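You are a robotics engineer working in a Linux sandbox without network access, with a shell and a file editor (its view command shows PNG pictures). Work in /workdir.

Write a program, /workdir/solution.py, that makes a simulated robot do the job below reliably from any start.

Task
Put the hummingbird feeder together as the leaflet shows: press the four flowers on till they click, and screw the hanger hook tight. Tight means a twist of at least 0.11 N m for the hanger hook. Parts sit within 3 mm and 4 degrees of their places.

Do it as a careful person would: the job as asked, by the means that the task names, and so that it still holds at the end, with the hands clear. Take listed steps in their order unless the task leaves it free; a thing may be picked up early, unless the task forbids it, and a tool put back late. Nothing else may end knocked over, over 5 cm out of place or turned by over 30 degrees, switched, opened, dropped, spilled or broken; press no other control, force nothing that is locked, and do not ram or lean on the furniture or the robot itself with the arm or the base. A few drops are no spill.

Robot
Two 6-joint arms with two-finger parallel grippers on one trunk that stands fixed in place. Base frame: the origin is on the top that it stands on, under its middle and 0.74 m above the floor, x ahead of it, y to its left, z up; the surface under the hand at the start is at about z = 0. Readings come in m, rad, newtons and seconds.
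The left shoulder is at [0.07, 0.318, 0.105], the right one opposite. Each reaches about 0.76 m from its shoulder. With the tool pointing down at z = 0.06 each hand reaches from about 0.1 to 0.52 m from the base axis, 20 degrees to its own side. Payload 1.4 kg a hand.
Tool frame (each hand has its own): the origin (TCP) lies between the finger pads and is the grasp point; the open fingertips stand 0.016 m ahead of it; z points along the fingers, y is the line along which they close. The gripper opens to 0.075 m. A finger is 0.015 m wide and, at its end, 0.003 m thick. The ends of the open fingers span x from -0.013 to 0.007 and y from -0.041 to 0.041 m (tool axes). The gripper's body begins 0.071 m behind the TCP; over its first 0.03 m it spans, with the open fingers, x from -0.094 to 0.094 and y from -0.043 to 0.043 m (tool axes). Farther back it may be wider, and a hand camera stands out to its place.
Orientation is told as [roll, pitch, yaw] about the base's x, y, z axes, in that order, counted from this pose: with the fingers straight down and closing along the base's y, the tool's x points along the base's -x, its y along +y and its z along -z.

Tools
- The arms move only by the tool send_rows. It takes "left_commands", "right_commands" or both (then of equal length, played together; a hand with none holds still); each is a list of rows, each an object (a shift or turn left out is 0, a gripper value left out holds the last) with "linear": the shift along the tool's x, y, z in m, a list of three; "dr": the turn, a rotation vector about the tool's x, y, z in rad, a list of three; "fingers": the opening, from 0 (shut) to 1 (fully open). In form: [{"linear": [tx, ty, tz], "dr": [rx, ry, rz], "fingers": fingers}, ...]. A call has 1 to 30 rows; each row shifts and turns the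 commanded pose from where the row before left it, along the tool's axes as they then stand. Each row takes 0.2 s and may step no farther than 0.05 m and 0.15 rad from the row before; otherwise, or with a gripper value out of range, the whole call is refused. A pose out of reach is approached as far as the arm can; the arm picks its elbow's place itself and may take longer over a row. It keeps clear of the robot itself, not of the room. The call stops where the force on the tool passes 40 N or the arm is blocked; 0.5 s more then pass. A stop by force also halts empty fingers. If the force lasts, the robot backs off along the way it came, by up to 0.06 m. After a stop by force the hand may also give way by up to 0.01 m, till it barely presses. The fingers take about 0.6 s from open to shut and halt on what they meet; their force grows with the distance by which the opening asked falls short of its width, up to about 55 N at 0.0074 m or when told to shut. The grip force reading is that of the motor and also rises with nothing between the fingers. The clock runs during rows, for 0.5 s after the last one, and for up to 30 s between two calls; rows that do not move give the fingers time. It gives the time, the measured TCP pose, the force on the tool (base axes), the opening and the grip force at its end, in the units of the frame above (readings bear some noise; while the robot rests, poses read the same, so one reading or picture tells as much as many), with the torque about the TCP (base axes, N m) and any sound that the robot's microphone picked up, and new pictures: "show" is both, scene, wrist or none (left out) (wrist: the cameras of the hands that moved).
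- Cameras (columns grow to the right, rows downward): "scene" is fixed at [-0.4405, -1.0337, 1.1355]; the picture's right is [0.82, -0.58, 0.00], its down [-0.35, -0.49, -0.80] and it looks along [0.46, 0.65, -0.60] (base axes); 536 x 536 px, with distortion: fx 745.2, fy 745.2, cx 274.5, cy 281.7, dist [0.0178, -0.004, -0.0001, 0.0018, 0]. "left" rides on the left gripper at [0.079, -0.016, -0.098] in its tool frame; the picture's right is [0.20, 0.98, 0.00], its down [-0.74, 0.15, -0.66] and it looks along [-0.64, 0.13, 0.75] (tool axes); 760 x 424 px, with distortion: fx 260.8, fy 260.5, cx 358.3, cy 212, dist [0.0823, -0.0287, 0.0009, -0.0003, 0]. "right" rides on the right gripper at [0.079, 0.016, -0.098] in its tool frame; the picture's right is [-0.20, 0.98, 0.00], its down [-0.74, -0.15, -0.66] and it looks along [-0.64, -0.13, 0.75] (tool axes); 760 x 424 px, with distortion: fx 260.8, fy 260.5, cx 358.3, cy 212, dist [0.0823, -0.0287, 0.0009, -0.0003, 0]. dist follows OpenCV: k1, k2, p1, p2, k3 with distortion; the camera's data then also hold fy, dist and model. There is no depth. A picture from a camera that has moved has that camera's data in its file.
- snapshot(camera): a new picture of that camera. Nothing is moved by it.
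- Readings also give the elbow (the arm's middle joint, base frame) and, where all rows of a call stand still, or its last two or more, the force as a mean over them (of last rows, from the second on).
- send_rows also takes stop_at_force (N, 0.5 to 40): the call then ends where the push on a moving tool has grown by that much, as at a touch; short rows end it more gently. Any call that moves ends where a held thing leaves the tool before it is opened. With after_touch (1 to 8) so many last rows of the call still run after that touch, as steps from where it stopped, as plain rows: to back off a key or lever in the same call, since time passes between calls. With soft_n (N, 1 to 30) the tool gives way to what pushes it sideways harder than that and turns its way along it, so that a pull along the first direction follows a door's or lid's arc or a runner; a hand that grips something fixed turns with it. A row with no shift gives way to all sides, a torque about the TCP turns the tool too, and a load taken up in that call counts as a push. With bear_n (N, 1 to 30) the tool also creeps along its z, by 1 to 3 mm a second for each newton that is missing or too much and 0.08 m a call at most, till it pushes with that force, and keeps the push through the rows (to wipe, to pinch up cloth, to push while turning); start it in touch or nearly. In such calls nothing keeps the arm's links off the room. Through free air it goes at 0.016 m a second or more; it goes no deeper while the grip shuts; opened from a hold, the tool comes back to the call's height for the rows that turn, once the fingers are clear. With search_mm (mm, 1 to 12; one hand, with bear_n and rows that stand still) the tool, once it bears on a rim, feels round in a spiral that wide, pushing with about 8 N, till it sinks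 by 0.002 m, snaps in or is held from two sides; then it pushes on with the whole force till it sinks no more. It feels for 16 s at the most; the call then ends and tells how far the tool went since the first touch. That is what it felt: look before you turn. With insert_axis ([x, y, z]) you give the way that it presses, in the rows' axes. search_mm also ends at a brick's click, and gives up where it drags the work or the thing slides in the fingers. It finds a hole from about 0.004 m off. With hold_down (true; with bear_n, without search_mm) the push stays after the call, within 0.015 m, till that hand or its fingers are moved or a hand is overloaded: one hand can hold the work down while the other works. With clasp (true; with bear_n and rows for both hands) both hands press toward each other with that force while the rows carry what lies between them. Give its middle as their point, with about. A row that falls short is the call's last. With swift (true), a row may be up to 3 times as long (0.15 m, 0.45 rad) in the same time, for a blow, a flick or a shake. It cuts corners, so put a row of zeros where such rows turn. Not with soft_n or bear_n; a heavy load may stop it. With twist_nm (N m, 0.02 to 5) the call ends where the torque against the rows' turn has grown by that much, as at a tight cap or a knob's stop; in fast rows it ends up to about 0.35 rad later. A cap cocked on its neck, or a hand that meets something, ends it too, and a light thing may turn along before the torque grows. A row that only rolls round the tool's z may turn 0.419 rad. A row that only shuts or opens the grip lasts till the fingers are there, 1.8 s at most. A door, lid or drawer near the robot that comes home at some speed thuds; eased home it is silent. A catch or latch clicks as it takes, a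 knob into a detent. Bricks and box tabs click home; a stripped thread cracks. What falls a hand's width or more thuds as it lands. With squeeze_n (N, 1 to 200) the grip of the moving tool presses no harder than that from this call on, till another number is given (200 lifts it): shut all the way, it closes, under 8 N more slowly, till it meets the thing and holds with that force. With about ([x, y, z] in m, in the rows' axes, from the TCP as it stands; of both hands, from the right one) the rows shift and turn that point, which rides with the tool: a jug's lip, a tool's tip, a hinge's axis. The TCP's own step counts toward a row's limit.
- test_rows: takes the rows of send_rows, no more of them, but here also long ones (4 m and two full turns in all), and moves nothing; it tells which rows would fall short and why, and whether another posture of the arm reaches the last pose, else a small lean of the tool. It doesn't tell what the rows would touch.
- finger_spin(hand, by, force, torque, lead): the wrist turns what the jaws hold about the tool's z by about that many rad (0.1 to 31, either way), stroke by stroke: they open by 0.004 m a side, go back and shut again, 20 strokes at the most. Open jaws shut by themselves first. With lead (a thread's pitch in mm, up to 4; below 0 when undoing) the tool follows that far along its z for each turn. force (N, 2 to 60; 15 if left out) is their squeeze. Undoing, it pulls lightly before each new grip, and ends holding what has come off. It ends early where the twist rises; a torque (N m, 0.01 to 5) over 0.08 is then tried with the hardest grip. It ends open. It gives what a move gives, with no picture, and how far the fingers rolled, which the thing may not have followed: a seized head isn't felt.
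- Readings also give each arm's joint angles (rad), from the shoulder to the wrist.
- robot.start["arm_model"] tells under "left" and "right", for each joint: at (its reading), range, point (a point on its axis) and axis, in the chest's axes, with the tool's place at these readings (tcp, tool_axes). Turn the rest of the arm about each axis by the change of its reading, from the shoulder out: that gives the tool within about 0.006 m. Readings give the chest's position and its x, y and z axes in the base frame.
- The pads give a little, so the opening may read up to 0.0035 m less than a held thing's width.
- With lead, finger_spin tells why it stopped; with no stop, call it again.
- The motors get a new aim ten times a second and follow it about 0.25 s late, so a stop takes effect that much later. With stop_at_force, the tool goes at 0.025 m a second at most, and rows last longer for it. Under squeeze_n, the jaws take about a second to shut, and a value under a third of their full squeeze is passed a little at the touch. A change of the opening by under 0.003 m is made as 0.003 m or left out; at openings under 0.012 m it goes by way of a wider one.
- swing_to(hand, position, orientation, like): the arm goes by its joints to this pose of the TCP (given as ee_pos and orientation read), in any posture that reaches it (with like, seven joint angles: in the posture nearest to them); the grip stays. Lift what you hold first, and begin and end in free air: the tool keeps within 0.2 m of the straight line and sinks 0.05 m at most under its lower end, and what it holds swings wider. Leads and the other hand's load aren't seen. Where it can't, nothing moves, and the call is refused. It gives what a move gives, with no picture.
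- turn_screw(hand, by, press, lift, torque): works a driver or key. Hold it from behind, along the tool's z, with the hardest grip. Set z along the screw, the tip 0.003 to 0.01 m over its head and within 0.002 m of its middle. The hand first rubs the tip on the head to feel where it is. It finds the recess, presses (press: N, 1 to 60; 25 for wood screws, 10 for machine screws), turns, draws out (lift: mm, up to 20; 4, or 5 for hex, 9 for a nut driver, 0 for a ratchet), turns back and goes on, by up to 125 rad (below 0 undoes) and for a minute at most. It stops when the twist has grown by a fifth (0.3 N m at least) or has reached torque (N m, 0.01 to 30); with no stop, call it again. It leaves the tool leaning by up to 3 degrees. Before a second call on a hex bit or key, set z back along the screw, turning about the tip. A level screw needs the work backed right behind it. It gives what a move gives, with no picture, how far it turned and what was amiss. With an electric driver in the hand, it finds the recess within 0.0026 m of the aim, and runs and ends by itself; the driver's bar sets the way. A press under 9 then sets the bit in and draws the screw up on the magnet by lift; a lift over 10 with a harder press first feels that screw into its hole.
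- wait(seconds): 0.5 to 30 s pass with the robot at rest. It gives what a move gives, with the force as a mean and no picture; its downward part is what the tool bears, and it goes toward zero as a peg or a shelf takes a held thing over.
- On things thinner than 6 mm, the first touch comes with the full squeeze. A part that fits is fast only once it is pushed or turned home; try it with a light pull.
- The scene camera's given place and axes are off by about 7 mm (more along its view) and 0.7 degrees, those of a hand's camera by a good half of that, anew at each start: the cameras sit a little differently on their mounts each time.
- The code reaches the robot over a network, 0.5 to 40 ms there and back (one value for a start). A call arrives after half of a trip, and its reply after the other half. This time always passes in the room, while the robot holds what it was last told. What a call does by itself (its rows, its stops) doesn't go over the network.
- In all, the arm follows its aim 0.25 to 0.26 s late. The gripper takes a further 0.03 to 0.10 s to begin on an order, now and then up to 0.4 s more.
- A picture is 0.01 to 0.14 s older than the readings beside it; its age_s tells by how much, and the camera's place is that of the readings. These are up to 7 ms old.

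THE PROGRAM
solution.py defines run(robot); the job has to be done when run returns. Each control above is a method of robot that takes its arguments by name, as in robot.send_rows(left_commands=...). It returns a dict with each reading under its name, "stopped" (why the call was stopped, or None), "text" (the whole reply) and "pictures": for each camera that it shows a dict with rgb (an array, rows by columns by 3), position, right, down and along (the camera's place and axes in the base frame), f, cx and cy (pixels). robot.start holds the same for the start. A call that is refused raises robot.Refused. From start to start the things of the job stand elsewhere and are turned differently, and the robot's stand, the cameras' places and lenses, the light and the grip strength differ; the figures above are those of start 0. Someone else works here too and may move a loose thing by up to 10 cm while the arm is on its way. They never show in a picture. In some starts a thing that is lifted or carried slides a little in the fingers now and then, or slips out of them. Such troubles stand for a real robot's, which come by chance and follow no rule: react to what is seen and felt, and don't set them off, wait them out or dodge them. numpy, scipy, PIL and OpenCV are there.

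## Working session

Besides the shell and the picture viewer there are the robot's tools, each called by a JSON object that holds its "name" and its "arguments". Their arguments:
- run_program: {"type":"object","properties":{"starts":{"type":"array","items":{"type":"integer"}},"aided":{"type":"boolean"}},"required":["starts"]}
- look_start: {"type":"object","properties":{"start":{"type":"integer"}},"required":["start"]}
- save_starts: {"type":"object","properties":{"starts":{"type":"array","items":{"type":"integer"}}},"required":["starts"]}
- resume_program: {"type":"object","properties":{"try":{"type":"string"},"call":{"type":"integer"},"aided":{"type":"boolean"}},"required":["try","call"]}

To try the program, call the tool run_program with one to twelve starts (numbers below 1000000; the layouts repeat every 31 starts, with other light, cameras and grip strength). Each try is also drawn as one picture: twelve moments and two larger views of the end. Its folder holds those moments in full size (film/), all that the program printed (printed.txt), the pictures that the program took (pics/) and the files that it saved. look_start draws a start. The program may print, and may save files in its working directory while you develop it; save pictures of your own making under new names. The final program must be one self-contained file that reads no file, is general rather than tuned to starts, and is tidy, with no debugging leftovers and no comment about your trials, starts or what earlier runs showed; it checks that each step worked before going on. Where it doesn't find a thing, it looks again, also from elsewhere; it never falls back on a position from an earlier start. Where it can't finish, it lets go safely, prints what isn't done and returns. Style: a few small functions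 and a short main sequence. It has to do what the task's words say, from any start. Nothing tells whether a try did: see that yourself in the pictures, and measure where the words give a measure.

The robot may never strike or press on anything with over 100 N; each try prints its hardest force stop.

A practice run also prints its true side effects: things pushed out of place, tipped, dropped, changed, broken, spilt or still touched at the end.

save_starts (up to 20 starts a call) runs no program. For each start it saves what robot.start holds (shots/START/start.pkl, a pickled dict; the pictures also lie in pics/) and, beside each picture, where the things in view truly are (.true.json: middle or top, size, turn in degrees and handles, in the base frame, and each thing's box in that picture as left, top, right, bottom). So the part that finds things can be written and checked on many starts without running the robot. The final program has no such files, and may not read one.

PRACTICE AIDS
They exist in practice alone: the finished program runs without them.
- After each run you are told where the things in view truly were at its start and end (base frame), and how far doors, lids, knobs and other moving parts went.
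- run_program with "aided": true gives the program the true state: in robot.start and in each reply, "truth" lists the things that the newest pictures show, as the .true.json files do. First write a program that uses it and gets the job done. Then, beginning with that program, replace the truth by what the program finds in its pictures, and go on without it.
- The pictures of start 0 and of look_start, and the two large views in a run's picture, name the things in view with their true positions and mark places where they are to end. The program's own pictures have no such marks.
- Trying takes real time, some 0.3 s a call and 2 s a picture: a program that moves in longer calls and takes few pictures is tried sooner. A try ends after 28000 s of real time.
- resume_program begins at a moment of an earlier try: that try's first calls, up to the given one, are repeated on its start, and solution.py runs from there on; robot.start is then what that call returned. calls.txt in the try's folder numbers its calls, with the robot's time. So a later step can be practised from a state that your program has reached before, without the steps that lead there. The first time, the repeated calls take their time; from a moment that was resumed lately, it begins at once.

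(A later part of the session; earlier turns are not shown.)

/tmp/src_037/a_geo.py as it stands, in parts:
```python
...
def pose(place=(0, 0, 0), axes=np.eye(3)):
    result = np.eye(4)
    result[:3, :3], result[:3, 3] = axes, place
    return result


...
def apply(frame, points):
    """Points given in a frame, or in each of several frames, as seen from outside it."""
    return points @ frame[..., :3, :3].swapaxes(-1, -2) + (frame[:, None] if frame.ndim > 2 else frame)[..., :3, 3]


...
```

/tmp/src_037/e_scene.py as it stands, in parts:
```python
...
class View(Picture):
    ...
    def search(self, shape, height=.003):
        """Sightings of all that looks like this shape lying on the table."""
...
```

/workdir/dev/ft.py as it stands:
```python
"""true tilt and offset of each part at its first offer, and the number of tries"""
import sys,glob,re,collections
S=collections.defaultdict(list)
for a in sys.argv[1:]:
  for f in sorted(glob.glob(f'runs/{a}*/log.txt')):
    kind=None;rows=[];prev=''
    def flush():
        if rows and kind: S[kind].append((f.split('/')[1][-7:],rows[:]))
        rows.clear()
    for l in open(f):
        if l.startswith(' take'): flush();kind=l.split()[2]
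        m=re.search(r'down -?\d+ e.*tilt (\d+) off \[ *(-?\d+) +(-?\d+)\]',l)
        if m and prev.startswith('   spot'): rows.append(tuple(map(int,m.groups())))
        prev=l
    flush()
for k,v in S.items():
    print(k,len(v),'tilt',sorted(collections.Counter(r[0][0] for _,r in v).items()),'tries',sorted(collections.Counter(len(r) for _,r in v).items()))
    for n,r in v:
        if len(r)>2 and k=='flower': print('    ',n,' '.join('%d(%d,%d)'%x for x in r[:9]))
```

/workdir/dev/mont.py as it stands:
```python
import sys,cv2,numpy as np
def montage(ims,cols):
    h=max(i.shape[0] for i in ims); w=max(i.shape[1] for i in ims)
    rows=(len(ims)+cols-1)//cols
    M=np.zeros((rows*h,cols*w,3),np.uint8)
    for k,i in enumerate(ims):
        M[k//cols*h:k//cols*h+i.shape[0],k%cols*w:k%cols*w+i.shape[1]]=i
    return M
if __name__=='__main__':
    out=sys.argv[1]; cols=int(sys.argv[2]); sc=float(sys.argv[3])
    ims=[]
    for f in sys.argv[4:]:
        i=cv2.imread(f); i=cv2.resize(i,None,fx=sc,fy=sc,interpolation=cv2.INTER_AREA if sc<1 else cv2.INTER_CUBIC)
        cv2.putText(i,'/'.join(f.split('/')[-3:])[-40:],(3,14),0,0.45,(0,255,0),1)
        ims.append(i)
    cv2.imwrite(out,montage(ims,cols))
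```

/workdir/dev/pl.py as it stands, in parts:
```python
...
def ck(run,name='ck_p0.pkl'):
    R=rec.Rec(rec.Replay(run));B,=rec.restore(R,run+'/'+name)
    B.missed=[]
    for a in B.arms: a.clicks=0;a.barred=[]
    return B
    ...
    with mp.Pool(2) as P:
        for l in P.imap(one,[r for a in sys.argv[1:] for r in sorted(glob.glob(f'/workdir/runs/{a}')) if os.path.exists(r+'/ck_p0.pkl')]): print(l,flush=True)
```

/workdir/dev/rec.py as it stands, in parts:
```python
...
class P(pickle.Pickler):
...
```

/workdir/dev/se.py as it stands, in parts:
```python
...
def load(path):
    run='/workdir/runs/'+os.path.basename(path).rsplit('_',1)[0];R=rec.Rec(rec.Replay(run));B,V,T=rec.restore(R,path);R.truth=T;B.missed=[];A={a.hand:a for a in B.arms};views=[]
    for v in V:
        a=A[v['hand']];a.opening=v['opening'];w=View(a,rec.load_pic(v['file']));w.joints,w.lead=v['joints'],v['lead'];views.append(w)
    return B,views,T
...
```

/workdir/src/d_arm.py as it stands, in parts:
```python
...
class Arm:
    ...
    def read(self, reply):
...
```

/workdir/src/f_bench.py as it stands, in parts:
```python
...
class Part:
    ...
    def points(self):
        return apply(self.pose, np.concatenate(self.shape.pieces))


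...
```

{"name": "run_program", "arguments": {"starts": [125,127,129,132,133,134,135,137,142,145,150,151], "aided": true}}

```text
start 125: the program ran to its end; ended at 845 s after 549 calls; force stops 0; side effects: none; picture: runs/038_start125/film.png
truly, at the start (base frame, m): nectar dish middle [0.197, -0.005, 0.048], turned -108.0 degrees; perch ring middle [0.371, 0.234, 0.006], turned -89.0 degrees; feeder cover middle [0.465, -0.269, 0.015], turned 109.0 degrees; ant moat middle [0.209, 0.234, 0.013], turned -78.0 degrees; feeder flower middle [0.224, -0.136, 0.008], turned 11.0 degrees; feeder flower middle [0.276, -0.308, 0.008], turned 105.0 degrees; feeder flower middle [0.33, -0.02, 0.008], turned 179.0 degrees; feeder flower middle [0.446, -0.069, 0.008], turned 11.0 degrees; hanger hook middle [0.222, 0.371, 0.011], turned -17.0 degrees; hook block middle [0.395, 0.415, 0.01], turned -90.0 degrees; feeder leaflet middle [0.594, 0.099, 0.133], turned -88.0 degrees; yellow plant label middle [0.441, 0.6, 0.03], turned -90.0 degrees; purple pot middle [0.352, 0.612, 0.037], turned -90.0 degrees; blue pot middle [0.265, 0.612, 0.037], turned -90.0 degrees; pink plant label middle [0.439, 0.64, 0.03], turned -90.0 degrees; label stand middle [0.44, 0.66, 0.011], turned -90.0 degrees
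truly, at the end (base frame, m): nectar dish middle [0.195, 0.006, 0.048], turned -128.0 degrees; perch ring middle [0.195, 0.006, 0.024], turned -151.0 degrees; feeder cover middle [0.195, 0.007, 0.05], turned 162.0 degrees; ant moat middle [0.195, 0.006, 0.077], turned -176.0 degrees; feeder flower middle [0.238, 0.028, 0.054], turned -47.0 degrees; feeder flower middle [0.217, -0.036, 0.054], turned -82.0 degrees; feeder flower middle [0.152, -0.015, 0.054], turned -159.0 degrees; feeder flower middle [0.173, 0.05, 0.054], turned 121.0 degrees; hanger hook middle [0.195, 0.006, 0.149], turned -73.0 degrees; hook block middle [0.395, 0.415, 0.01], turned -90.0 degrees; blue pot middle [0.265, 0.612, 0.037], turned -90.0 degrees; purple pot middle [0.352, 0.612, 0.037], turned -90.0 degrees; yellow plant label middle [0.441, 0.6, 0.03], turned -90.0 degrees; pink plant label middle [0.439, 0.64, 0.03], turned -90.0 degrees; pink pot middle [0.265, 0.7, 0.037], turned -90.0 degrees; yellow pot middle [0.352, 0.7, 0.037], turned -90.0 degrees
p0@75 p1@112 p2@153 p3@191 p4@232 p5@272 p6@313 p7@353 p8@435 | The feeder is put together.

start 127: the program ran to its end; ended at 928 s after 626 calls; force stops 0; side effects: none; picture: runs/038_start127/film.png
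truly, at the start (base frame, m): nectar dish middle [0.375, 0.138, 0.048], turned -131.0 degrees; perch ring middle [0.512, 0.274, 0.006], turned 134.0 degrees; feeder cover middle [0.224, 0.041, 0.015], turned 35.0 degrees; ant moat middle [0.484, 0.507, 0.013], turned -83.0 degrees; feeder flower middle [0.414, 0.013, 0.008], turned -112.0 degrees; feeder flower middle [0.223, 0.319, 0.008], turned 151.0 degrees; feeder flower middle [0.157, 0.201, 0.008], turned 13.0 degrees; feeder flower middle [0.065, -0.068, 0.008], turned -178.0 degrees; hanger hook middle [0.591, 0.384, 0.009], turned 90.0 degrees; hook block middle [0.674, 0.363, 0.01], turned -139.0 degrees; feeder leaflet middle [0.582, -0.003, 0.133], turned -135.0 degrees; blue pot middle [0.691, 0.599, 0.037], turned -135.0 degrees; purple pot middle [0.752, 0.537, 0.037], turned -135.0 degrees
truly, at the end (base frame, m): nectar dish middle [0.353, 0.162, 0.048], turned 173.0 degrees; perch ring middle [0.353, 0.162, 0.024], turned 37.0 degrees; feeder cover middle [0.353, 0.162, 0.05], turned -55.0 degrees; ant moat middle [0.352, 0.162, 0.077], turned 145.0 degrees; feeder flower middle [0.361, 0.209, 0.054], turned -135.0 degrees; feeder flower middle [0.4, 0.153, 0.054], turned 107.0 degrees; feeder flower middle [0.306, 0.17, 0.054], turned 22.0 degrees; feeder flower middle [0.344, 0.115, 0.054], turned 107.0 degrees; hanger hook middle [0.353, 0.162, 0.149], turned -111.0 degrees
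truly, parts that move: side window handle turns from 0 (shut) to 90 (open) degrees: 0 at the start, 0 to 0 on the way, 0 at the end
p0@72 p1@112 p2@153 p3@193 p4@233 p5@273 p6@345 p7@387 p8@492 | The feeder is put together.

start 129: the program ran to its end; ended at 1055 s after 719 calls; force stops 0; side effects: none; picture: runs/038_start129/film.png
truly, at the start (base frame, m): nectar dish middle [0.352, 0.097, 0.048], turned -4.0 degrees; perch ring middle [0.298, 0.348, 0.006], turned 100.0 degrees; feeder cover middle [0.481, -0.132, 0.015], turned -131.0 degrees; ant moat middle [0.462, 0.427, 0.013], turned 5.0 degrees; feeder flower middle [0.171, 0.064, 0.008], turned -36.0 degrees; feeder flower middle [0.195, 0.187, 0.008], turned -39.0 degrees; feeder flower middle [0.237, -0.152, 0.008], turned -178.0 degrees; feeder flower middle [0.335, -0.16, 0.008], turned -100.0 degrees; hanger hook middle [0.403, 0.594, 0.009], turned -110.0 degrees; feeder leaflet middle [0.609, 0.304, 0.133], turned -88.0 degrees; hook block middle [0.395, 0.515, 0.01], turned -90.0 degrees; yellow plant label middle [0.441, 0.7, 0.03], turned -90.0 degrees; purple pot middle [0.352, 0.712, 0.037], turned -90.0 degrees
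truly, at the end (base frame, m): nectar dish middle [0.34, 0.117, 0.048], turned -46.0 degrees; perch ring middle [0.34, 0.118, 0.024], turned -28.0 degrees; feeder cover middle [0.34, 0.118, 0.05], turned -131.0 degrees; ant moat middle [0.34, 0.118, 0.077], turned -96.0 degrees; feeder flower middle [0.292, 0.114, 0.054], turned 38.0 degrees; feeder flower middle [0.336, 0.166, 0.054], turned -113.0 degrees; feeder flower middle [0.388, 0.122, 0.054], turned -122.0 degrees; feeder flower middle [0.344, 0.07, 0.054], turned -21.0 degrees; hanger hook middle [0.34, 0.117, 0.149], turned -101.0 degrees; hook block middle [0.395, 0.515, 0.01], turned -90.0 degrees; feeder leaflet middle [0.609, 0.304, 0.133], turned -88.0 degrees; blue pot middle [0.265, 0.712, 0.037], turned -90.0 degrees
p0@73 p1@109 p2@150 p3@254 p4@293 p5@363 p6@466 p7@504 p8@587 | The feeder is put together.

start 132: the program ran to its end; ended at 959 s after 644 calls; force stops 0; side effects: none; picture: runs/038_start132/film.png
truly, at the start (base frame, m): nectar dish middle [0.375, 0.239, 0.048], turned 2.0 degrees; perch ring middle [0.344, 0.435, 0.006], turned -88.0 degrees; feeder cover middle [0.368, 0.032, 0.015], turned -167.0 degrees; ant moat middle [0.154, 0.361, 0.013], turned 16.0 degrees; feeder flower middle [0.225, 0.14, 0.008], turned 120.0 degrees; feeder flower middle [0.32, -0.088, 0.008], turned 163.0 degrees; feeder flower middle [0.267, -0.108, 0.008], turned -173.0 degrees; feeder flower middle [0.177, 0.251, 0.008], turned 48.0 degrees; hanger hook middle [0.226, 0.595, 0.011], turned -131.0 degrees; feeder leaflet middle [0.588, 0.326, 0.133], turned -93.0 degrees; hook block middle [0.287, 0.607, 0.01], turned -106.0 degrees
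truly, at the end (base frame, m): nectar dish middle [0.317, 0.23, 0.048], turned -22.0 degrees; perch ring middle [0.317, 0.231, 0.024], turned -156.0 degrees; feeder cover middle [0.317, 0.231, 0.05], turned -149.0 degrees; ant moat middle [0.317, 0.231, 0.077], turned 110.0 degrees; feeder flower middle [0.27, 0.242, 0.054], turned -99.0 degrees; feeder flower middle [0.363, 0.22, 0.054], turned 140.0 degrees; feeder flower middle [0.305, 0.185, 0.054], turned 168.0 degrees; feeder flower middle [0.328, 0.278, 0.054], turned -67.0 degrees; hanger hook middle [0.317, 0.23, 0.149], turned -56.0 degrees; hook block middle [0.287, 0.607, 0.01], turned -106.0 degrees; feeder leaflet middle [0.588, 0.326, 0.133], turned -93.0 degrees
p0@72 p1@136 p2@177 p3@234 p4@273 p5@316 p6@355 p7@395 p8@519 | The feeder is put together.

start 133: the program ran to its end; ended at 1397 s after 876 calls; force stops 0; side effects: none; picture: runs/038_start133/film.png
truly, at the start (base frame, m): nectar dish middle [0.322, 0.09, 0.048], turned 110.0 degrees; perch ring middle [0.459, 0.283, 0.006], turned -137.0 degrees; feeder cover middle [0.187, -0.051, 0.015], turned -142.0 degrees; ant moat middle [0.584, 0.521, 0.013], turned -107.0 degrees; feeder flower middle [0.241, 0.206, 0.008], turned 113.0 degrees; feeder flower middle [0.191, 0.273, 0.008], turned -156.0 degrees; feeder flower middle [0.143, 0.13, 0.008], turned -169.0 degrees; feeder flower middle [-0.014, 0.12, 0.008], turned 54.0 degrees; hanger hook middle [0.502, 0.468, 0.009], turned -121.0 degrees; hook block middle [0.643, 0.368, 0.01], turned -135.0 degrees; feeder leaflet middle [0.588, 0.019, 0.133], turned -135.0 degrees; side window handle middle [0.414, -0.405, 0.537], turned to 0.0 degrees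 (shut 0.0, open 90.0); blue pot middle [0.691, 0.599, 0.037], turned -135.0 degrees; purple pot middle [0.752, 0.537, 0.037], turned -135.0 degrees
truly, at the end (base frame, m): nectar dish middle [0.31, 0.114, 0.048], turned 90.0 degrees; perch ring middle [0.31, 0.114, 0.024], turned 173.0 degrees; feeder cover middle [0.31, 0.114, 0.05], turned -94.0 degrees; ant moat middle [0.311, 0.114, 0.077], turned 153.0 degrees; feeder flower middle [0.279, 0.151, 0.054], turned 116.0 degrees; feeder flower middle [0.347, 0.146, 0.054], turned -142.0 degrees; feeder flower middle [0.342, 0.078, 0.054], turned -113.0 degrees; feeder flower middle [0.274, 0.083, 0.054], turned 178.0 degrees; hanger hook middle [0.31, 0.114, 0.149], turned -97.0 degrees; side window handle middle [0.414, -0.405, 0.537], turned to -0.0 degrees (shut 0.0, open 90.0)
truly, parts that move: side window handle turns from 0 (shut) to 90 (open) degrees: 0 at the start, 0 to 0 on the way, -0 at the end; side window casement turns from 0 (shut) to 80 (open) degrees: -0 at the start, -0 to -0 on the way, -0 at the end
p0@80 p1@115 p2@156 p3@203 p4@245 p5@283 <the feeder flower is not where it was.> trouble@297 p5@425 <the feeder flower is not where it was.> trouble@447 p5@569 p6@611 p7@653 p8@742 | The feeder is put together.

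start 134: the program ran to its end; ended at 1078 s after 724 calls; force stops 0; side effects: none; picture: runs/038_start134/film.png
truly, at the start (base frame, m): nectar dish middle [0.295, 0.235, 0.048], turned -89.0 degrees; perch ring middle [0.288, 0.464, 0.006], turned -90.0 degrees; feeder cover middle [0.389, 0.022, 0.015], turned -56.0 degrees; ant moat middle [0.108, 0.53, 0.013], turned 15.0 degrees; feeder flower middle [0.408, 0.251, 0.008], turned -45.0 degrees; feeder flower middle [0.143, 0.232, 0.008], turned -93.0 degrees; feeder flower middle [0.182, -0.059, 0.008], turned 15.0 degrees; feeder flower middle [0.218, 0.035, 0.008], turned -56.0 degrees; hanger hook middle [0.407, 0.596, 0.009], turned -158.0 degrees; feeder leaflet middle [0.557, 0.374, 0.133], turned -91.0 degrees; hook block middle [0.332, 0.609, 0.01], turned -92.0 degrees
truly, at the end (base frame, m): nectar dish middle [0.283, 0.234, 0.048], turned -101.0 degrees; perch ring middle [0.284, 0.234, 0.024], turned -117.0 degrees; feeder cover middle [0.283, 0.234, 0.05], turned -25.0 degrees; ant moat middle [0.283, 0.234, 0.077], turned 172.0 degrees; feeder flower middle [0.267, 0.279, 0.054], turned -150.0 degrees; feeder flower middle [0.238, 0.217, 0.054], turned -77.0 degrees; feeder flower middle [0.3, 0.189, 0.054], turned 22.0 degrees; feeder flower middle [0.329, 0.25, 0.054], turned 11.0 degrees; hanger hook middle [0.283, 0.234, 0.149], turned -44.0 degrees; feeder leaflet middle [0.557, 0.374, 0.133], turned -91.0 degrees; hook block middle [0.332, 0.609, 0.01], turned -92.0 degrees
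p0@72 p1@137 p2@179 p3@230 p4@278 p5@315 p6@353 p7@395 <the left arm was stopped: stopped in row 5 (left hand): the h> trouble@412 p7@487 p8@603 | The feeder is put together.

start 135: the program ran to its end; ended at 1851 s after 1148 calls; force stops 0; side effects: none; picture: runs/038_start135/film.png
truly, at the start (base frame, m): nectar dish middle [0.324, 0.236, 0.048], turned -87.0 degrees; perch ring middle [0.326, 0.499, 0.006], turned -91.0 degrees; feeder cover middle [0.325, 0.022, 0.015], turned -78.0 degrees; ant moat middle [0.421, 0.697, 0.013], turned 74.0 degrees; feeder flower middle [0.127, 0.048, 0.008], turned 158.0 degrees; feeder flower middle [0.204, 0.356, 0.008], turned -96.0 degrees; feeder flower middle [0.348, -0.106, 0.008], turned -52.0 degrees; hanger hook middle [0.33, 0.71, 0.009], turned 154.0 degrees; feeder leaflet middle [0.592, 0.3, 0.133], turned -87.0 degrees; hook block middle [0.348, 0.655, 0.01], turned -83.0 degrees
truly, at the end (base frame, m): nectar dish middle [0.285, 0.23, 0.048], turned -122.0 degrees; perch ring middle [0.285, 0.231, 0.024], turned 173.0 degrees; feeder cover middle [0.285, 0.23, 0.05], turned -66.0 degrees; ant moat middle [0.285, 0.231, 0.077], turned -53.0 degrees; feeder flower middle [0.33, 0.213, 0.054], turned -157.0 degrees; feeder flower middle [0.24, 0.247, 0.054], turned -176.0 degrees; feeder flower middle [0.302, 0.275, 0.054], turned -47.0 degrees; feeder flower middle [0.268, 0.185, 0.054], turned -109.0 degrees; hanger hook middle [0.285, 0.23, 0.149], turned 112.0 degrees; feeder leaflet middle [0.592, 0.3, 0.133], turned -87.0 degrees; hook block middle [0.348, 0.655, 0.01], turned -83.0 degrees
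truly, parts that move: side window handle turns from 0 (shut) to 90 (open) degrees: 0 at the start, 0 to 0 on the way, 0 at the end
p0@130 p1@166 p2@207 p3@245 p4@283 p5@329 <the feeder flower is not where it was.> trouble@379 p5@511 <the feeder flower is not where it was.> trouble@529 p5@665 <the feeder flower is not where it was.> trouble@688 p5@817 p6@860 p7@900 p8@1023 | The feeder is put together.

start 137: the program ran to its end; ended at 1054 s after 710 calls; force stops 0; side effects: none; picture: runs/038_start137/film.png
truly, at the start (base frame, m): nectar dish middle [0.35, 0.13, 0.048], turned -90.0 degrees; perch ring middle [0.244, 0.369, 0.006], turned 92.0 degrees; feeder cover middle [0.532, -0.126, 0.015], turned -117.0 degrees; ant moat middle [0.309, 0.571, 0.013], turned 144.0 degrees; feeder flower middle [0.227, -0.04, 0.008], turned -48.0 degrees; feeder flower middle [0.2, 0.21, 0.008], turned 86.0 degrees; feeder flower middle [0.301, -0.031, 0.008], turned -167.0 degrees; feeder flower middle [0.307, -0.083, 0.008], turned -6.0 degrees; hanger hook middle [0.3, 0.243, 0.012], turned 82.0 degrees; feeder leaflet middle [0.579, 0.258, 0.133], turned -100.0 degrees; hook block middle [0.395, 0.515, 0.01], turned -90.0 degrees; yellow plant label middle [0.441, 0.7, 0.03], turned -90.0 degrees; purple pot middle [0.352, 0.712, 0.037], turned -90.0 degrees
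truly, at the end (base frame, m): nectar dish middle [0.33, 0.138, 0.048], turned -115.0 degrees; perch ring middle [0.33, 0.139, 0.024], turned -40.0 degrees; feeder cover middle [0.33, 0.139, 0.05], turned -71.0 degrees; ant moat middle [0.329, 0.138, 0.077], turned 28.0 degrees; feeder flower middle [0.308, 0.096, 0.054], turned -79.0 degrees; feeder flower middle [0.287, 0.161, 0.054], turned 64.0 degrees; feeder flower middle [0.373, 0.118, 0.054], turned -118.0 degrees; feeder flower middle [0.351, 0.182, 0.054], turned -63.0 degrees; hanger hook middle [0.33, 0.138, 0.149], turned -85.0 degrees; hook block middle [0.395, 0.515, 0.01], turned -90.0 degrees; feeder leaflet middle [0.579, 0.258, 0.133], turned -100.0 degrees; blue pot middle [0.265, 0.712, 0.037], turned -90.0 degrees
p0@69 <the left arm was stopped: stopped in row 9 (left hand): the h> trouble@118 p0@198 p1@235 p2@288 p3@332 p4@380 p5@421 p6@462 p7@500 p8@576 | The feeder is put together.

start 142: the program ran to its end; ended at 1384 s after 957 calls; force stops 0; side effects: none; picture: runs/038_start142/film.png
truly, at the start (base frame, m): nectar dish middle [0.354, -0.218, 0.048], turned -112.0 degrees; perch ring middle [0.332, 0.046, 0.006], turned -92.0 degrees; feeder cover middle [0.427, -0.427, 0.015], turned 177.0 degrees; ant moat middle [0.101, 0.088, 0.013], turned 142.0 degrees; feeder flower middle [0.093, -0.053, 0.008], turned 40.0 degrees; feeder flower middle [0.468, -0.086, 0.008], turned 172.0 degrees; feeder flower middle [0.237, -0.39, 0.008], turned -45.0 degrees; feeder flower middle [0.307, -0.357, 0.008], turned -128.0 degrees; hanger hook middle [0.364, 0.249, 0.011], turned 140.0 degrees; yellow plant label middle [0.441, 0.4, 0.03], turned -90.0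 degrees; purple pot middle [0.352, 0.412, 0.037], turned -90.0 degrees; hook block middle [0.296, 0.236, 0.01], turned -75.0 degrees; pink plant label middle [0.439, 0.44, 0.03], turned -90.0 degrees; blue pot middle [0.265, 0.412, 0.037], turned -90.0 degrees; label stand middle [0.44, 0.46, 0.011], turned -90.0 degrees; purple plant label middle [0.439, 0.48, 0.03], turned -90.0 degrees
truly, at the end (base frame, m): nectar dish middle [0.314, -0.2, 0.048], turned 169.0 degrees; perch ring middle [0.314, -0.2, 0.024], turned 167.0 degrees; feeder cover middle [0.313, -0.199, 0.05], turned 115.0 degrees; ant moat middle [0.314, -0.2, 0.077], turned -15.0 degrees; feeder flower middle [0.358, -0.216, 0.054], turned -137.0 degrees; feeder flower middle [0.297, -0.244, 0.054], turned 70.0 degrees; feeder flower middle [0.268, -0.183, 0.054], turned -13.0 degrees; feeder flower middle [0.33, -0.155, 0.054], turned -147.0 degrees; hanger hook middle [0.314, -0.2, 0.149], turned 86.0 degrees; hook block middle [0.296, 0.236, 0.01], turned -75.0 degrees
p0@74 p1@111 p2@151 p3@189 p4@229 p5@279 <the feeder flower does not go on.> trouble@481 p5@567 p6@643 p7@680 p8@800 | The feeder is put together.

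start 145: the program ran to its end; ended at 1143 s after 746 calls; force stops 0; side effects: none; picture: runs/038_start145/film.png
truly, at the start (base frame, m): nectar dish middle [0.36, -0.266, 0.048], turned 82.0 degrees; perch ring middle [0.383, -0.049, 0.006], turned -86.0 degrees; feeder cover middle [0.271, -0.495, 0.015], turned 74.0 degrees; ant moat middle [0.143, 0.011, 0.013], turned 80.0 degrees; feeder flower middle [0.235, -0.299, 0.008], turned -72.0 degrees; feeder flower middle [0.456, -0.409, 0.008], turned 154.0 degrees; feeder flower middle [0.396, -0.527, 0.008], turned -7.0 degrees; hanger hook middle [0.499, 0.06, 0.009], turned 108.0 degrees; yellow plant label middle [0.441, 0.3, 0.03], turned -90.0 degrees; purple pot middle [0.352, 0.312, 0.037], turned -90.0 degrees; pink plant label middle [0.439, 0.34, 0.03], turned -90.0 degrees; purple plant label middle [0.439, 0.38, 0.03], turned -90.0 degrees; label stand middle [0.44, 0.36, 0.011], turned -90.0 degrees; yellow pot middle [0.352, 0.4, 0.037], turned -90.0 degrees; blue plant label middle [0.439, 0.42, 0.03], turned -90.0 degrees; blue pot middle [0.265, 0.312, 0.037], turned -90.0 degrees
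truly, at the end (base frame, m): nectar dish middle [0.333, -0.243, 0.048], turned 39.0 degrees; perch ring middle [0.333, -0.242, 0.024], turned -176.0 degrees; feeder cover middle [0.333, -0.242, 0.05], turned 79.0 degrees; ant moat middle [0.333, -0.243, 0.077], turned -90.0 degrees; feeder flower middle [0.359, -0.282, 0.054], turned 117.0 degrees; feeder flower middle [0.373, -0.215, 0.054], turned 93.0 degrees; hanger hook middle [0.333, -0.243, 0.149], turned 103.0 degrees; pink pot middle [0.265, 0.4, 0.037], turned -90.0 degrees; blue pot middle [0.265, 0.312, 0.037], turned -90.0 degrees; yellow pot middle [0.352, 0.4, 0.037], turned -90.0 degrees; purple pot middle [0.352, 0.312, 0.037], turned -90.0 degrees; pink plant label middle [0.439, 0.34, 0.03], turned -90.0 degrees; purple plant label middle [0.439, 0.38, 0.03], turned -90.0 degrees; yellow plant label middle [0.441, 0.3, 0.03], turned -90.0 degrees; blue plant label middle [0.439, 0.42, 0.03], turned -90.0 degrees; label stand middle [0.44, 0.36, 0.011], turned -90.0 degrees
p0@118 p1@157 p2@197 p3@236 p4@276 p5@314 p6@353 p7@391 <the left arm was stopped: stopped in row 10 (left hand): the > trouble@421 p7@499 p8@605 | The feeder is put together.

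start 150: the program ran to its end; ended at 1078 s after 623 calls; force stops 0; side effects: none; picture: runs/038_start150/film.png
truly, at the start (base frame, m): nectar dish middle [0.309, 0.216, 0.048], turned -90.0 degrees; perch ring middle [0.226, 0.443, 0.006], turned 94.0 degrees; feeder cover middle [0.343, 0.035, 0.015], turned -82.0 degrees; ant moat middle [0.17, 0.597, 0.013], turned 7.0 degrees; feeder flower middle [0.171, 0.132, 0.008], turned 94.0 degrees; feeder flower middle [0.304, -0.154, 0.008], turned -116.0 degrees; feeder flower middle [0.16, 0.033, 0.008], turned 120.0 degrees; feeder flower middle [0.443, -0.088, 0.008], turned -133.0 degrees; hanger hook middle [0.298, 0.523, 0.011], turned 46.0 degrees; feeder leaflet middle [0.621, 0.305, 0.133], turned -91.0 degrees; hook block middle [0.395, 0.615, 0.01], turned -90.0 degrees
truly, at the end (base frame, m): nectar dish middle [0.309, 0.216, 0.048], turned -90.0 degrees; perch ring middle [0.199, 0.507, 0.019], turned 6.0 degrees; feeder cover middle [0.343, 0.035, 0.015], turned -82.0 degrees; ant moat middle [0.145, 0.576, 0.013], turned 0.0 degrees; feeder flower middle [0.171, 0.132, 0.008], turned 94.0 degrees; feeder flower middle [0.303, -0.155, 0.008], turned -116.0 degrees; feeder flower middle [0.16, 0.033, 0.008], turned 120.0 degrees; feeder flower middle [0.443, -0.088, 0.008], turned -133.0 degrees; hanger hook middle [0.327, 0.399, 0.009], turned -81.0 degrees; hook block middle [0.395, 0.615, 0.01], turned -90.0 degrees; feeder leaflet middle [0.621, 0.305, 0.133], turned -91.0 degrees
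truly, parts that move: side window handle turns from 0 (shut) to 90 (open) degrees: 0 at the start, 0 to 0 on the way, 0 at the end
p0@78 <the perch ring is not where it was.> trouble@124 p0@247 <the perch ring is not where it was.> trouble@304 p0@432 <the perch ring is not where it was.> trouble@484 p0@599 <the perch ring is not where it was.> trouble@620 | Not done: fitting the perch ring, fitting the feeder cover, fitting the feeder flower, fitting the feeder flower, fitting the feeder flower, fitting t

start 151: the program ran to its end; ended at 908 s after 606 calls; force stops 0; side effects: none; picture: runs/038_start151/film.png
truly, at the start (base frame, m): nectar dish middle [0.317, 0.13, 0.048], turned 165.0 degrees; perch ring middle [0.233, 0.353, 0.006], turned -96.0 degrees; feeder cover middle [0.331, -0.151, 0.015], turned 80.0 degrees; ant moat middle [0.31, 0.615, 0.013], turned 161.0 degrees; feeder flower middle [0.164, 0.134, 0.008], turned 122.0 degrees; feeder flower middle [0.461, 0.001, 0.008], turned 63.0 degrees; feeder flower middle [0.219, -0.004, 0.008], turned -29.0 degrees; feeder flower middle [0.137, -0.014, 0.008], turned 67.0 degrees; hanger hook middle [0.316, 0.393, 0.015], turned -180.0 degrees; feeder leaflet middle [0.603, 0.189, 0.133], turned -92.0 degrees; hook block middle [0.395, 0.515, 0.01], turned -90.0 degrees; yellow plant label middle [0.441, 0.7, 0.03], turned -90.0 degrees; purple pot middle [0.352, 0.712, 0.037], turned -90.0 degrees
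truly, at the end (base frame, m): nectar dish middle [0.29, 0.136, 0.048], turned 146.0 degrees; perch ring middle [0.289, 0.137, 0.024], turned 148.0 degrees; feeder cover middle [0.29, 0.137, 0.05], turned 31.0 degrees; ant moat middle [0.29, 0.136, 0.077], turned 42.0 degrees; feeder flower middle [0.243, 0.148, 0.054], turned 132.0 degrees; feeder flower middle [0.336, 0.125, 0.054], turned 49.0 degrees; feeder flower middle [0.302, 0.183, 0.054], turned -11.0 degrees; feeder flower middle [0.278, 0.09, 0.054], turned 45.0 degrees; hanger hook middle [0.29, 0.136, 0.149], turned -73.0 degrees; hook block middle [0.395, 0.515, 0.01], turned -90.0 degrees; blue pot middle [0.265, 0.712, 0.037], turned -90.0 degrees; feeder leaflet middle [0.603, 0.189, 0.133], turned -92.0 degrees; purple pot middle [0.352, 0.712, 0.037], turned -90.0 degrees
p0@70 p1@135 p2@179 p3@233 p4@271 p5@311 p6@350 p7@389 p8@480 | The feeder is put together.
```

```bash
cd /workdir; sed -n '9,200p' runs/038_start150/log.txt | grep -v "vantage" | sed -E 's/ +/ /g' | cut -c1-150 | head -90
```

```text
 dish [-3. -4.]; ring [-3. -5.]; cover [-4. -7.]; lower [-5. -3.]; lower [-4. -2.]; lower [-7. -7.]; lower [-5. -5.]; moat [-2. -6.]; hook [-3. -7.]; 
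== checkpoint p0 call 78 t 116 cpu 26 real 272
 take hanger hook left cost 3.24 pitch -10 [-0.5 0.34 1.89 0.96 1.75 -1.31] 0.024
 spot perch ring 0.89 0.89 [4.3 0. 2.1]
 spot hanger hook 0.8 0.8 [ 2. 0. -1.8]
 [88 155s] down 27 e[1. 1.5 2.6] 0.3d f[0 1 4] w23.7 
 [89 157s] down 13 e[-0.3 0.1 1.6] 0.3d f[0 1 3] w23.7 
 [90 158s] down 0 e[-1.2 -1.4 0.7] 0.3d f[-1 1 4] w23.7 
 [91 159s] shut e[-0.9 -0.5 0.9] 0.5d f[1 2 5] w4.2 | true z -4 tilt 89
 held 0.95 [ -0.6 1.8 0.5 -651.3 -4.5 -77.7]
 held 0.85 [ 0.2 0.3 -0.5 -57.7 18. 4.6]
 [102 179s] down 12 e[-1.2 2.1 -3.4] 0.7d f[1 0 3] w4.2 | true z 11 tilt 86
 [103 180s] down -3 e[ 1.5 -1.2 0.2] 0.4d f[ 0 -1 3] w4.2 | true z 0 tilt 87
 awkward 0.0
 take perch ring left cost 0.21 pitch 0 [-1.17 -0.06 2.31 0.89 1.6 0.07] 0.021
 spot perch ring 0.0 0 [ 0. -0. -0.8]
 spot perch ring 0.0 0 [ 0. -0. -0.8]
 spot perch ring 0.0 0 [ 0. 0. -0.8]
Trouble: the perch ring is not where it was.
== checkpoint trouble call 124 t 203 cpu 35 real 416
 nectar dish [5.23]
 perch ring [4.59]
 feeder cover [5.45, 0.06]
found [('dish', 5.2), ('ring', 4.6), ('over', 5.4)]
 feeder flower [5.09, 4.26, 1.82, 1.42, 0.35, 0.33]
 ant moat [1.33]
 hanger hook [1.56]
found [('dish', 5.2), ('ring', 4.6), ('over', 5.4), ('ower', 5.1), ('ower', 4.3), ('ower', 1.8), ('ower', 1.4), ('moat', 1.3), ('hook', 1.6)]
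 nectar dish [8.81]
 perch ring [8.34]
 feeder cover [10.55, 0.06]
found [('dish', 8.8), ('ring', 8.3), ('over', 10.6)]
 feeder flower [9.7, 9.21, 5.24, 3.2, 0.54, 0.21, 0.1]
 ant moat [1.28]
 hanger hook [2.6]
found [('dish', 8.8), ('ring', 8.3), ('over', 10.6), ('ower', 9.7), ('ower', 9.2), ('ower', 5.2), ('ower', 3.2), ('moat', 1.3), ('hook', 2.6)]
 dish [-2. -4.]; ring [-6. -4.]; cover [-4. -7.]; lower [-4. -2.]; lower [-4. -4.]; lower [-6. -6.]; lower [-7. -6.]; moat [ 0. -8.]; hook [-4. -3.]; 
== checkpoint p0 call 247 t 415 cpu 84 real 742
 take hanger hook left cost 2.32 pitch -10 [ 1.46 0.64 1.42 1.19 1.72 -0.94] 0.024
 spot perch ring 0.37 0.37 [ 1.4 -0.6 12.7]
 spot hanger hook 0.76 0.76 [-0.2 -2.9 1.1]
 [260 460s] down 29 e[-1.3 -0.5 1.7] 0.6d f[-1 2 2] w23.7 
 [261 462s] down 14 e[-1.1 0.1 -0.1] 0.5d f[-1 2 2] w23.7 
 [262 463s] down 0 e[-1. -1.5 0.6] 0.4d f[ 0 -1 3] w23.7 
 [263 464s] shut e[-0.7 -1.5 0.5] 0.3d f[-1 0 4] w4.2 | true z -5 tilt 88
 held 0.81 [ -1.3 0.8 0.5 -69.1 55.6 2.1]
 held 0.78 [-0.4 -0. 0. 11.3 7.4 1.1]
 [274 482s] down 26 e[ 0.8 0.6 -0.7] 0.1d f[0 0 1] w4.2 | true z 23 tilt 82
 [275 483s] down 12 e[ 0.1 0. -1. ] 0.2d f[0 0 3] w4.2 | true z 8 tilt 83
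 [276 485s] down -3 e[-1.1 -0. 1.9] 0.3d f[0 1 4] w4.2 | true z -9 tilt 76
 awkward 0.0
 take perch ring left cost 0.30 pitch 0 [ 1.36 0.5 1.61 1.03 1.58 -1.24] 0.021
 spot perch ring 0.0 0.02 [-3.7 -1.3 -0. ]
 spot perch ring 0.0 0.01 [-2. -0.3 -0. ]
 spot perch ring 0.0 0.02 [-4.2 -2.6 0.3]
Trouble: the perch ring is not where it was.
== checkpoint trouble call 304 t 515 cpu 92 real 894
 nectar dish [4.61]
 perch ring [2.32]
 feeder cover [5.5, 0.07]
found [('dish', 4.6), ('ring', 2.3), ('over', 5.5)]
 feeder flower [5.55, 5.14, 4.49, 1.63, 0.71, 0.17]
 ant moat [0.16, 0.13, 0.06]
 hanger hook [0.93]
found [('dish', 4.6), ('ring', 2.3), ('over', 5.5), ('ower', 5.5), ('ower', 5.1), ('ower', 4.5), ('ower', 1.6), ('hook', 0.9)]
 nectar dish [7.54]
 perch ring [1.92]
 feeder cover [10.63, 0.07]
found [('dish', 7.5), ('ring', 1.9), ('over', 10.6)]
 feeder flower [9.57, 9.39, 8.74, 5.71, 0.68, 0.13, 0.05]
 ant moat [0.33, 0.13, 0.08]
 hanger hook [1.78]
found [('dish', 7.5), ('ring', 1.9), ('over', 10.6), ('ower', 9.6), ('ower', 9.4), ('ower', 8.7), ('ower', 5.7), ('moat', 0.3), ('hook', 1.8)]
 dish [-3. -4.]; ring [ 0. -7.]; cover [-5. -5.]; lower [-5. -4.]; lower [-2. -3.]; lower [-7. -4.]; lower [-5. -6.]; moat [444. -98.]; hook [-1. -5.]
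== checkpoint p0 call 432 t 738 cpu 141 real 1223
 take hanger hook left cost 2.44 pitch -10 [-0.52 0.38 1.84 1.1 1.65 -0.29] 0.024
 spot perch ring 0.0 0.31 [2. 1.3 1.6]
 spot hanger hook 0.77 0.77 [ 1.3 -1.9 -0.8]
 [444 777s] down 29 e[1.3 0.2 2.4] 0.9d f[1 0 4] w23.7 
 [445 779s] down 15 e[1.4 0.6 2.5] 0.6d f[ 1 -1 4] w23.7 
 [446 780s] down 0 e[-0.3 -1. 4.6] 0.3d f[2 0 6] w23.7 
 [447 782s] down -3 e[-0.4 -0.8 7.4] 0.3d f[2 0 6] w23.7 
 [448 782s] shut e[-1.8 1.6 4.2] 0.8d f[ 1 -1 7] w4.8 | true z -8 tilt 84
 held 0.79 [ -2.7 0.6 -0.4 239.4 44.4 60.7]
 held 0.78 [ 0.3 0. 0. -83.7 14.1 -12. ]
 [459 795s] down 24 e[1.6 0.8 0.6] 0.4d f[1 0 2] w2.9 | true z 27 tilt 84
 [460 796s] down 10 e[ 0.1 -0.1 0.1] 0.5d f[1 1 3] w2.9 | true z 14 tilt 84
 [461 798s] down -3 e[-0.1 -0.1 -0.1] 0.2d f[0 0 2] w2.9 | true z 0 tilt 84
 awkward 0.0
 take perch ring left cost 0.22 pitch 0 [-1.3 0.15 2.08 0.91 1.6 0.29] 0.021
```

```bash
cd /workdir; python dev/ft.py 038
```

```text
ring 11 tilt [(0, 7), (1, 4)] tries [(1, 11)]
cover 11 tilt [(0, 5), (1, 6)] tries [(1, 11)]
flower 45 tilt [(0, 20), (1, 24), (2, 1)] tries [(1, 34), (2, 6), (3, 2), (5, 1), (8, 1), (18, 1)]
     tart129 0(10,7) 1(9,8) 0(9,7) 0(10,7) 0(8,7) 0(10,5) 1(2,2) 1(2,0)
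     tart129 1(1,1) 1(0,2) 1(3,1) 1(3,2) 1(2,3)
     tart132 1(2,-1) 0(0,1) 0(2,0)
     tart142 1(-1,0) 1(0,-3) 1(2,-2) 1(2,-3) 1(-2,-2) 1(2,-4) 1(0,1) 1(0,-4) 1(2,-3)
     tart151 0(0,1) 0(-2,3) 0(-1,1)
moat 11 tilt [(0, 5), (1, 5), (2, 1)] tries [(1, 11)]
hook 11 tilt [(0, 5), (1, 5), (4, 1)] tries [(1, 4), (2, 7)]
```

```bash
cd /workdir; python - <<'E'
import pickle,numpy as np
L=pickle.load(open('runs/038_start150/log.pkl','rb'))[1];last={}
for k,(n,kw,r) in enumerate(L):
    for t in r.get('truth',[]):
        if t['name'] in('perch ring','ant moat'):
            c=np.array(t['centre'])
            if t['name'] not in last or np.abs(c-last[t['name']]).max()>.002: print(k+1,n,t['name'],c,t['tilt'],t['yaw'],r.get('left_ee_pos'),r.get('left_grip_width'));last[t['name']]=c
E
ls runs/038_start150/pics | grep -E "^1[23][0-9]_.*png"; python dev/mont.py /tmp/m.png 2 .8 $(ls runs/038_start150/pics/1[23][0-9]_left.png | head -4)
```

```text
1 swing_to perch ring [0.226 0.443 0.006] 0 94.0 [0.3999, 0.2925, 0.1154] 0.0749
1 swing_to ant moat [0.17  0.597 0.013] 0 7.0 [0.3999, 0.2925, 0.1154] 0.0749
91 send_rows perch ring [0.239 0.444 0.006] 0 100.0 [0.3071, 0.5126, 0.0242] 0.0042
92 send_rows perch ring [0.243 0.442 0.016] 1 100.0 [0.309, 0.5116, 0.0347] 0.0042
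96 send_rows perch ring [0.244 0.443 0.048] 1 99.0 [0.3093, 0.513, 0.0672] 0.0042
98 send_rows perch ring [ 0.313 -0.046  0.121] 7 172.0 [0.2676, 0.039, 0.1368] 0.0042
99 send_rows perch ring [ 0.223 -0.137  0.042] 3 -172.0 [0.156, -0.0706, 0.0641] 0.0042
102 send_rows perch ring [ 0.222 -0.135  0.022] 3 -172.0 [0.1546, -0.0686, 0.0453] 0.0042
103 send_rows perch ring [ 0.223 -0.139  0.017] 4 -172.0 [0.1578, -0.0717, 0.0338] 0.0042
104 send_rows perch ring [ 0.224 -0.139  0.015] 5 -172.0 [0.1582, -0.073, 0.0334] 0.024
263 send_rows perch ring [ 0.224 -0.137  0.015] 5 -171.0 [0.1609, -0.0681, 0.0263] 0.0042
264 send_rows perch ring [ 0.223 -0.134  0.018] 4 -172.0 [0.1602, -0.064, 0.0362] 0.0042
267 send_rows perch ring [ 0.223 -0.136  0.049] 4 -172.0 [0.1597, -0.065, 0.0692] 0.0042
269 send_rows perch ring [0.285 0.515 0.128] 3 -34.0 [0.2817, 0.4186, 0.1372] 0.0042
270 send_rows perch ring [0.238 0.541 0.06 ] 2 -22.0 [0.2564, 0.448, 0.0727] 0.0042
274 send_rows perch ring [0.239 0.542 0.044] 2 -22.0 [0.2569, 0.4485, 0.0568] 0.0042
275 send_rows perch ring [0.238 0.541 0.029] 2 -22.0 [0.2562, 0.4479, 0.0418] 0.0042
276 send_rows perch ring [0.235 0.541 0.022] 5 -21.0 [0.255, 0.4479, 0.0301] 0.0042
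277 send_rows perch ring [0.234 0.542 0.019] 8 -21.0 [0.2557, 0.4481, 0.0292] 0.0243
448 send_rows perch ring [0.233 0.537 0.019] 8 -21.0 [0.277, 0.4543, 0.0264] 0.0048
449 send_rows perch ring [0.199 0.507 0.019] 8 6.0 [0.2779, 0.4511, 0.0367] 0.0029
449 send_rows ant moat [0.145 0.576 0.013] 0 0.0 [0.2779, 0.4511, 0.0367] 0.0029
122_left.png
137_left.png
```

View /tmp/m.png

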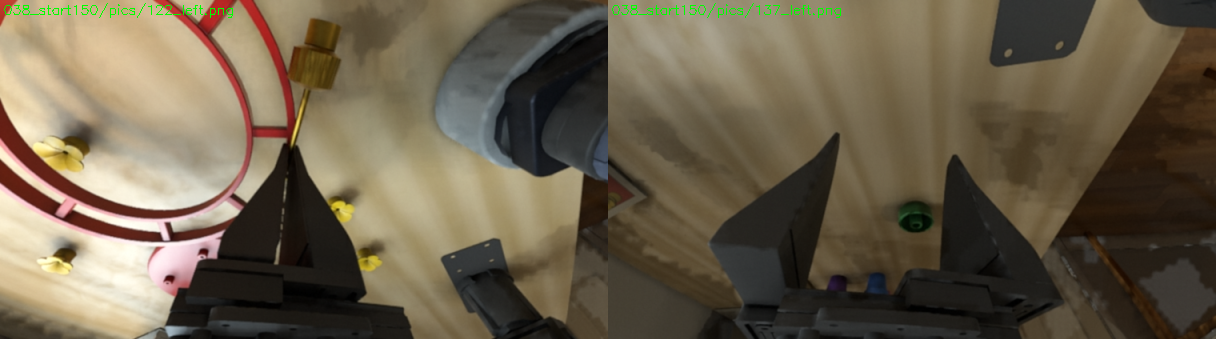

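```bash
cd /workdir; python - <<'E' 2>&1 | tail -50
import sys;sys.path.insert(0,'dev')
from pl import *
import re
rows=[]
for run in sorted(glob.glob('/workdir/runs/03[0-8]_*')):
    if not os.path.exists(run+'/ck_p0.pkl'): continue
    try: B=ck(run)
    except Exception as e: continue
    H=[p for p in B.parts if p.shape is HOOK];R=[p for p in B.parts if p.shape is RING]
    if not H or not R: continue
    h,r=H[0],R[0];P=apply(h.pose,np.outer((.005,.019,.045,.06,.075,.09,.102,.115),UP));d=norm((P-r.pose[:3,3])[:,:2],axis=1)
    m=norm((h.points()-r.pose[:3,3])[:,:2],axis=1).min()
    if m<.125:
        T=open(run+'/log.txt').read();t=re.search(r' take hanger hook (.*)\n(?:.*\n)*?.* shut .* w([\d.]+)',T);first=T.index(' take hanger')<T.index(' take perch') if ' take perch' in T and ' take hanger' in T else None
        rows.append((int(run.split('start')[1])%31,os.path.basename(run),'min %.0f'%(m*1e3),(d*1e3).round().astype(int),'z',(P[[1,6],2]*1e3).round(),first and (t[1].split()[2],t[1].split()[-1],t[2])))
for r in sorted(rows,key=lambda r:r[:2]): print(*r)
E
```

```text
0 030_start31 min 86 [109 102  94  92  93  96 100 106] z [16.  5.] ('2.37', '0.045', '23.9')
0 037_start93 min 77 [ 96  91  87  88  91  97 103 110] z [12.  4.] ('3.02', '0.024', '3.1')
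2 030_start33 min 36 [123 110  86  73  61  50  44  40] z [12. 14.] ('1.73', '0.045', '23.9')
2 032_start64 min 35 [123 110  86  73  60  50  43  38] z [12. 12.] ('1.76', '0.045', '23.9')
2 037_start95 min 37 [122 109  85  72  60  50  44  41] z [12. 14.] ('1.67', '0.024', '2.9')
3 032_start65 min 104 [114 118 129 138 147 158 166 176] z [12.  4.] False
3 038_start127 min 105 [114 118 130 138 147 158 166 176] z [12.  3.] False
6 030_start37 min 57 [168 154 128 113  98  83  71  58] z [13.  9.] ('1.65', '0.045', '24.1')
6 037_start99 min 51 [163 149 123 108  93  78  66  53] z [14. 11.] ('1.32', '0.024', '2.9')
7 030_start38 min 38 [ 46  59  84  99 114 128 140 153] z [12. 12.] ('3.12', '0.024', '2.9')
7 037_start100 min 38 [ 44  58  83  98 113 128 140 153] z [12. 12.] ('2.71', '0.024', '3.1')
13 032_start75 min 108 [119 122 132 139 148 157 166 175] z [12. 13.] ('0.67', '0.024', '3.0')
13 038_start137 min 106 [117 120 130 137 146 156 164 174] z [12. 13.] ('0.62', '0.024', '2.9')
15 030_start46 min 52 [75 66 56 55 58 65 72 81] z [12. 11.] ('1.90', '0.045', '23.8')
15 037_start108 min 51 [74 65 55 54 57 63 70 79] z [12.  8.] ('1.76', '0.024', '2.9')
17 035_start79 min 101 [110 116 131 141 152 164 174 184] z [12.  7.] ('0.54', '0.024', '3.2')
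17 037_start110 min 101 [110 117 132 142 153 165 174 185] z [12. 10.] ('0.43', '0.024', '3.0')
19 035_start81 min 45 [72 62 48 45 47 53 61 70] z [12. -0.] ('4.21', '0.024', '2.6')
20 030_start51 min 69 [ 78  82  95 104 115 126 136 147] z [12.  2.] ('1.94', '0.024', '3.0')
20 037_start113 min 71 [ 81  84  94 103 112 123 133 143] z [12. 12.] ('1.77', '0.024', '3.0')
21 030_start52 min 106 [115 126 149 162 176 190 201 213] z [12.  4.] None
21 032_start83 min 105 [113 125 148 161 175 189 200 212] z [12.  3.] False
21 038_start145 min 106 [115 126 149 162 176 190 201 213] z [12.  4.] False
26 030_start57 min 100 [123 117 109 107 107 109 112 117] z [12. 10.] ('3.27', '0.024', '2.8')
26 038_start150 min 98 [123 116 108 106 105 107 111 115] z [12. 12.] ('3.24', '0.024', '4.2')
27 030_start58 min 71 [ 85  83  87  92  99 108 116 126] z [12. 10.] ('2.55', '0.045', '23.9')
27 038_start151 min 69 [ 82  81  86  92 100 109 117 127] z [12.  7.] ('2.66', '0.045', '23.8')
28 035_start90 min 112 [218 205 180 165 151 137 126 114] z [12.  9.] False
28 037_start121 min 115 [221 207 182 168 154 140 129 117] z [12.  9.] False
```

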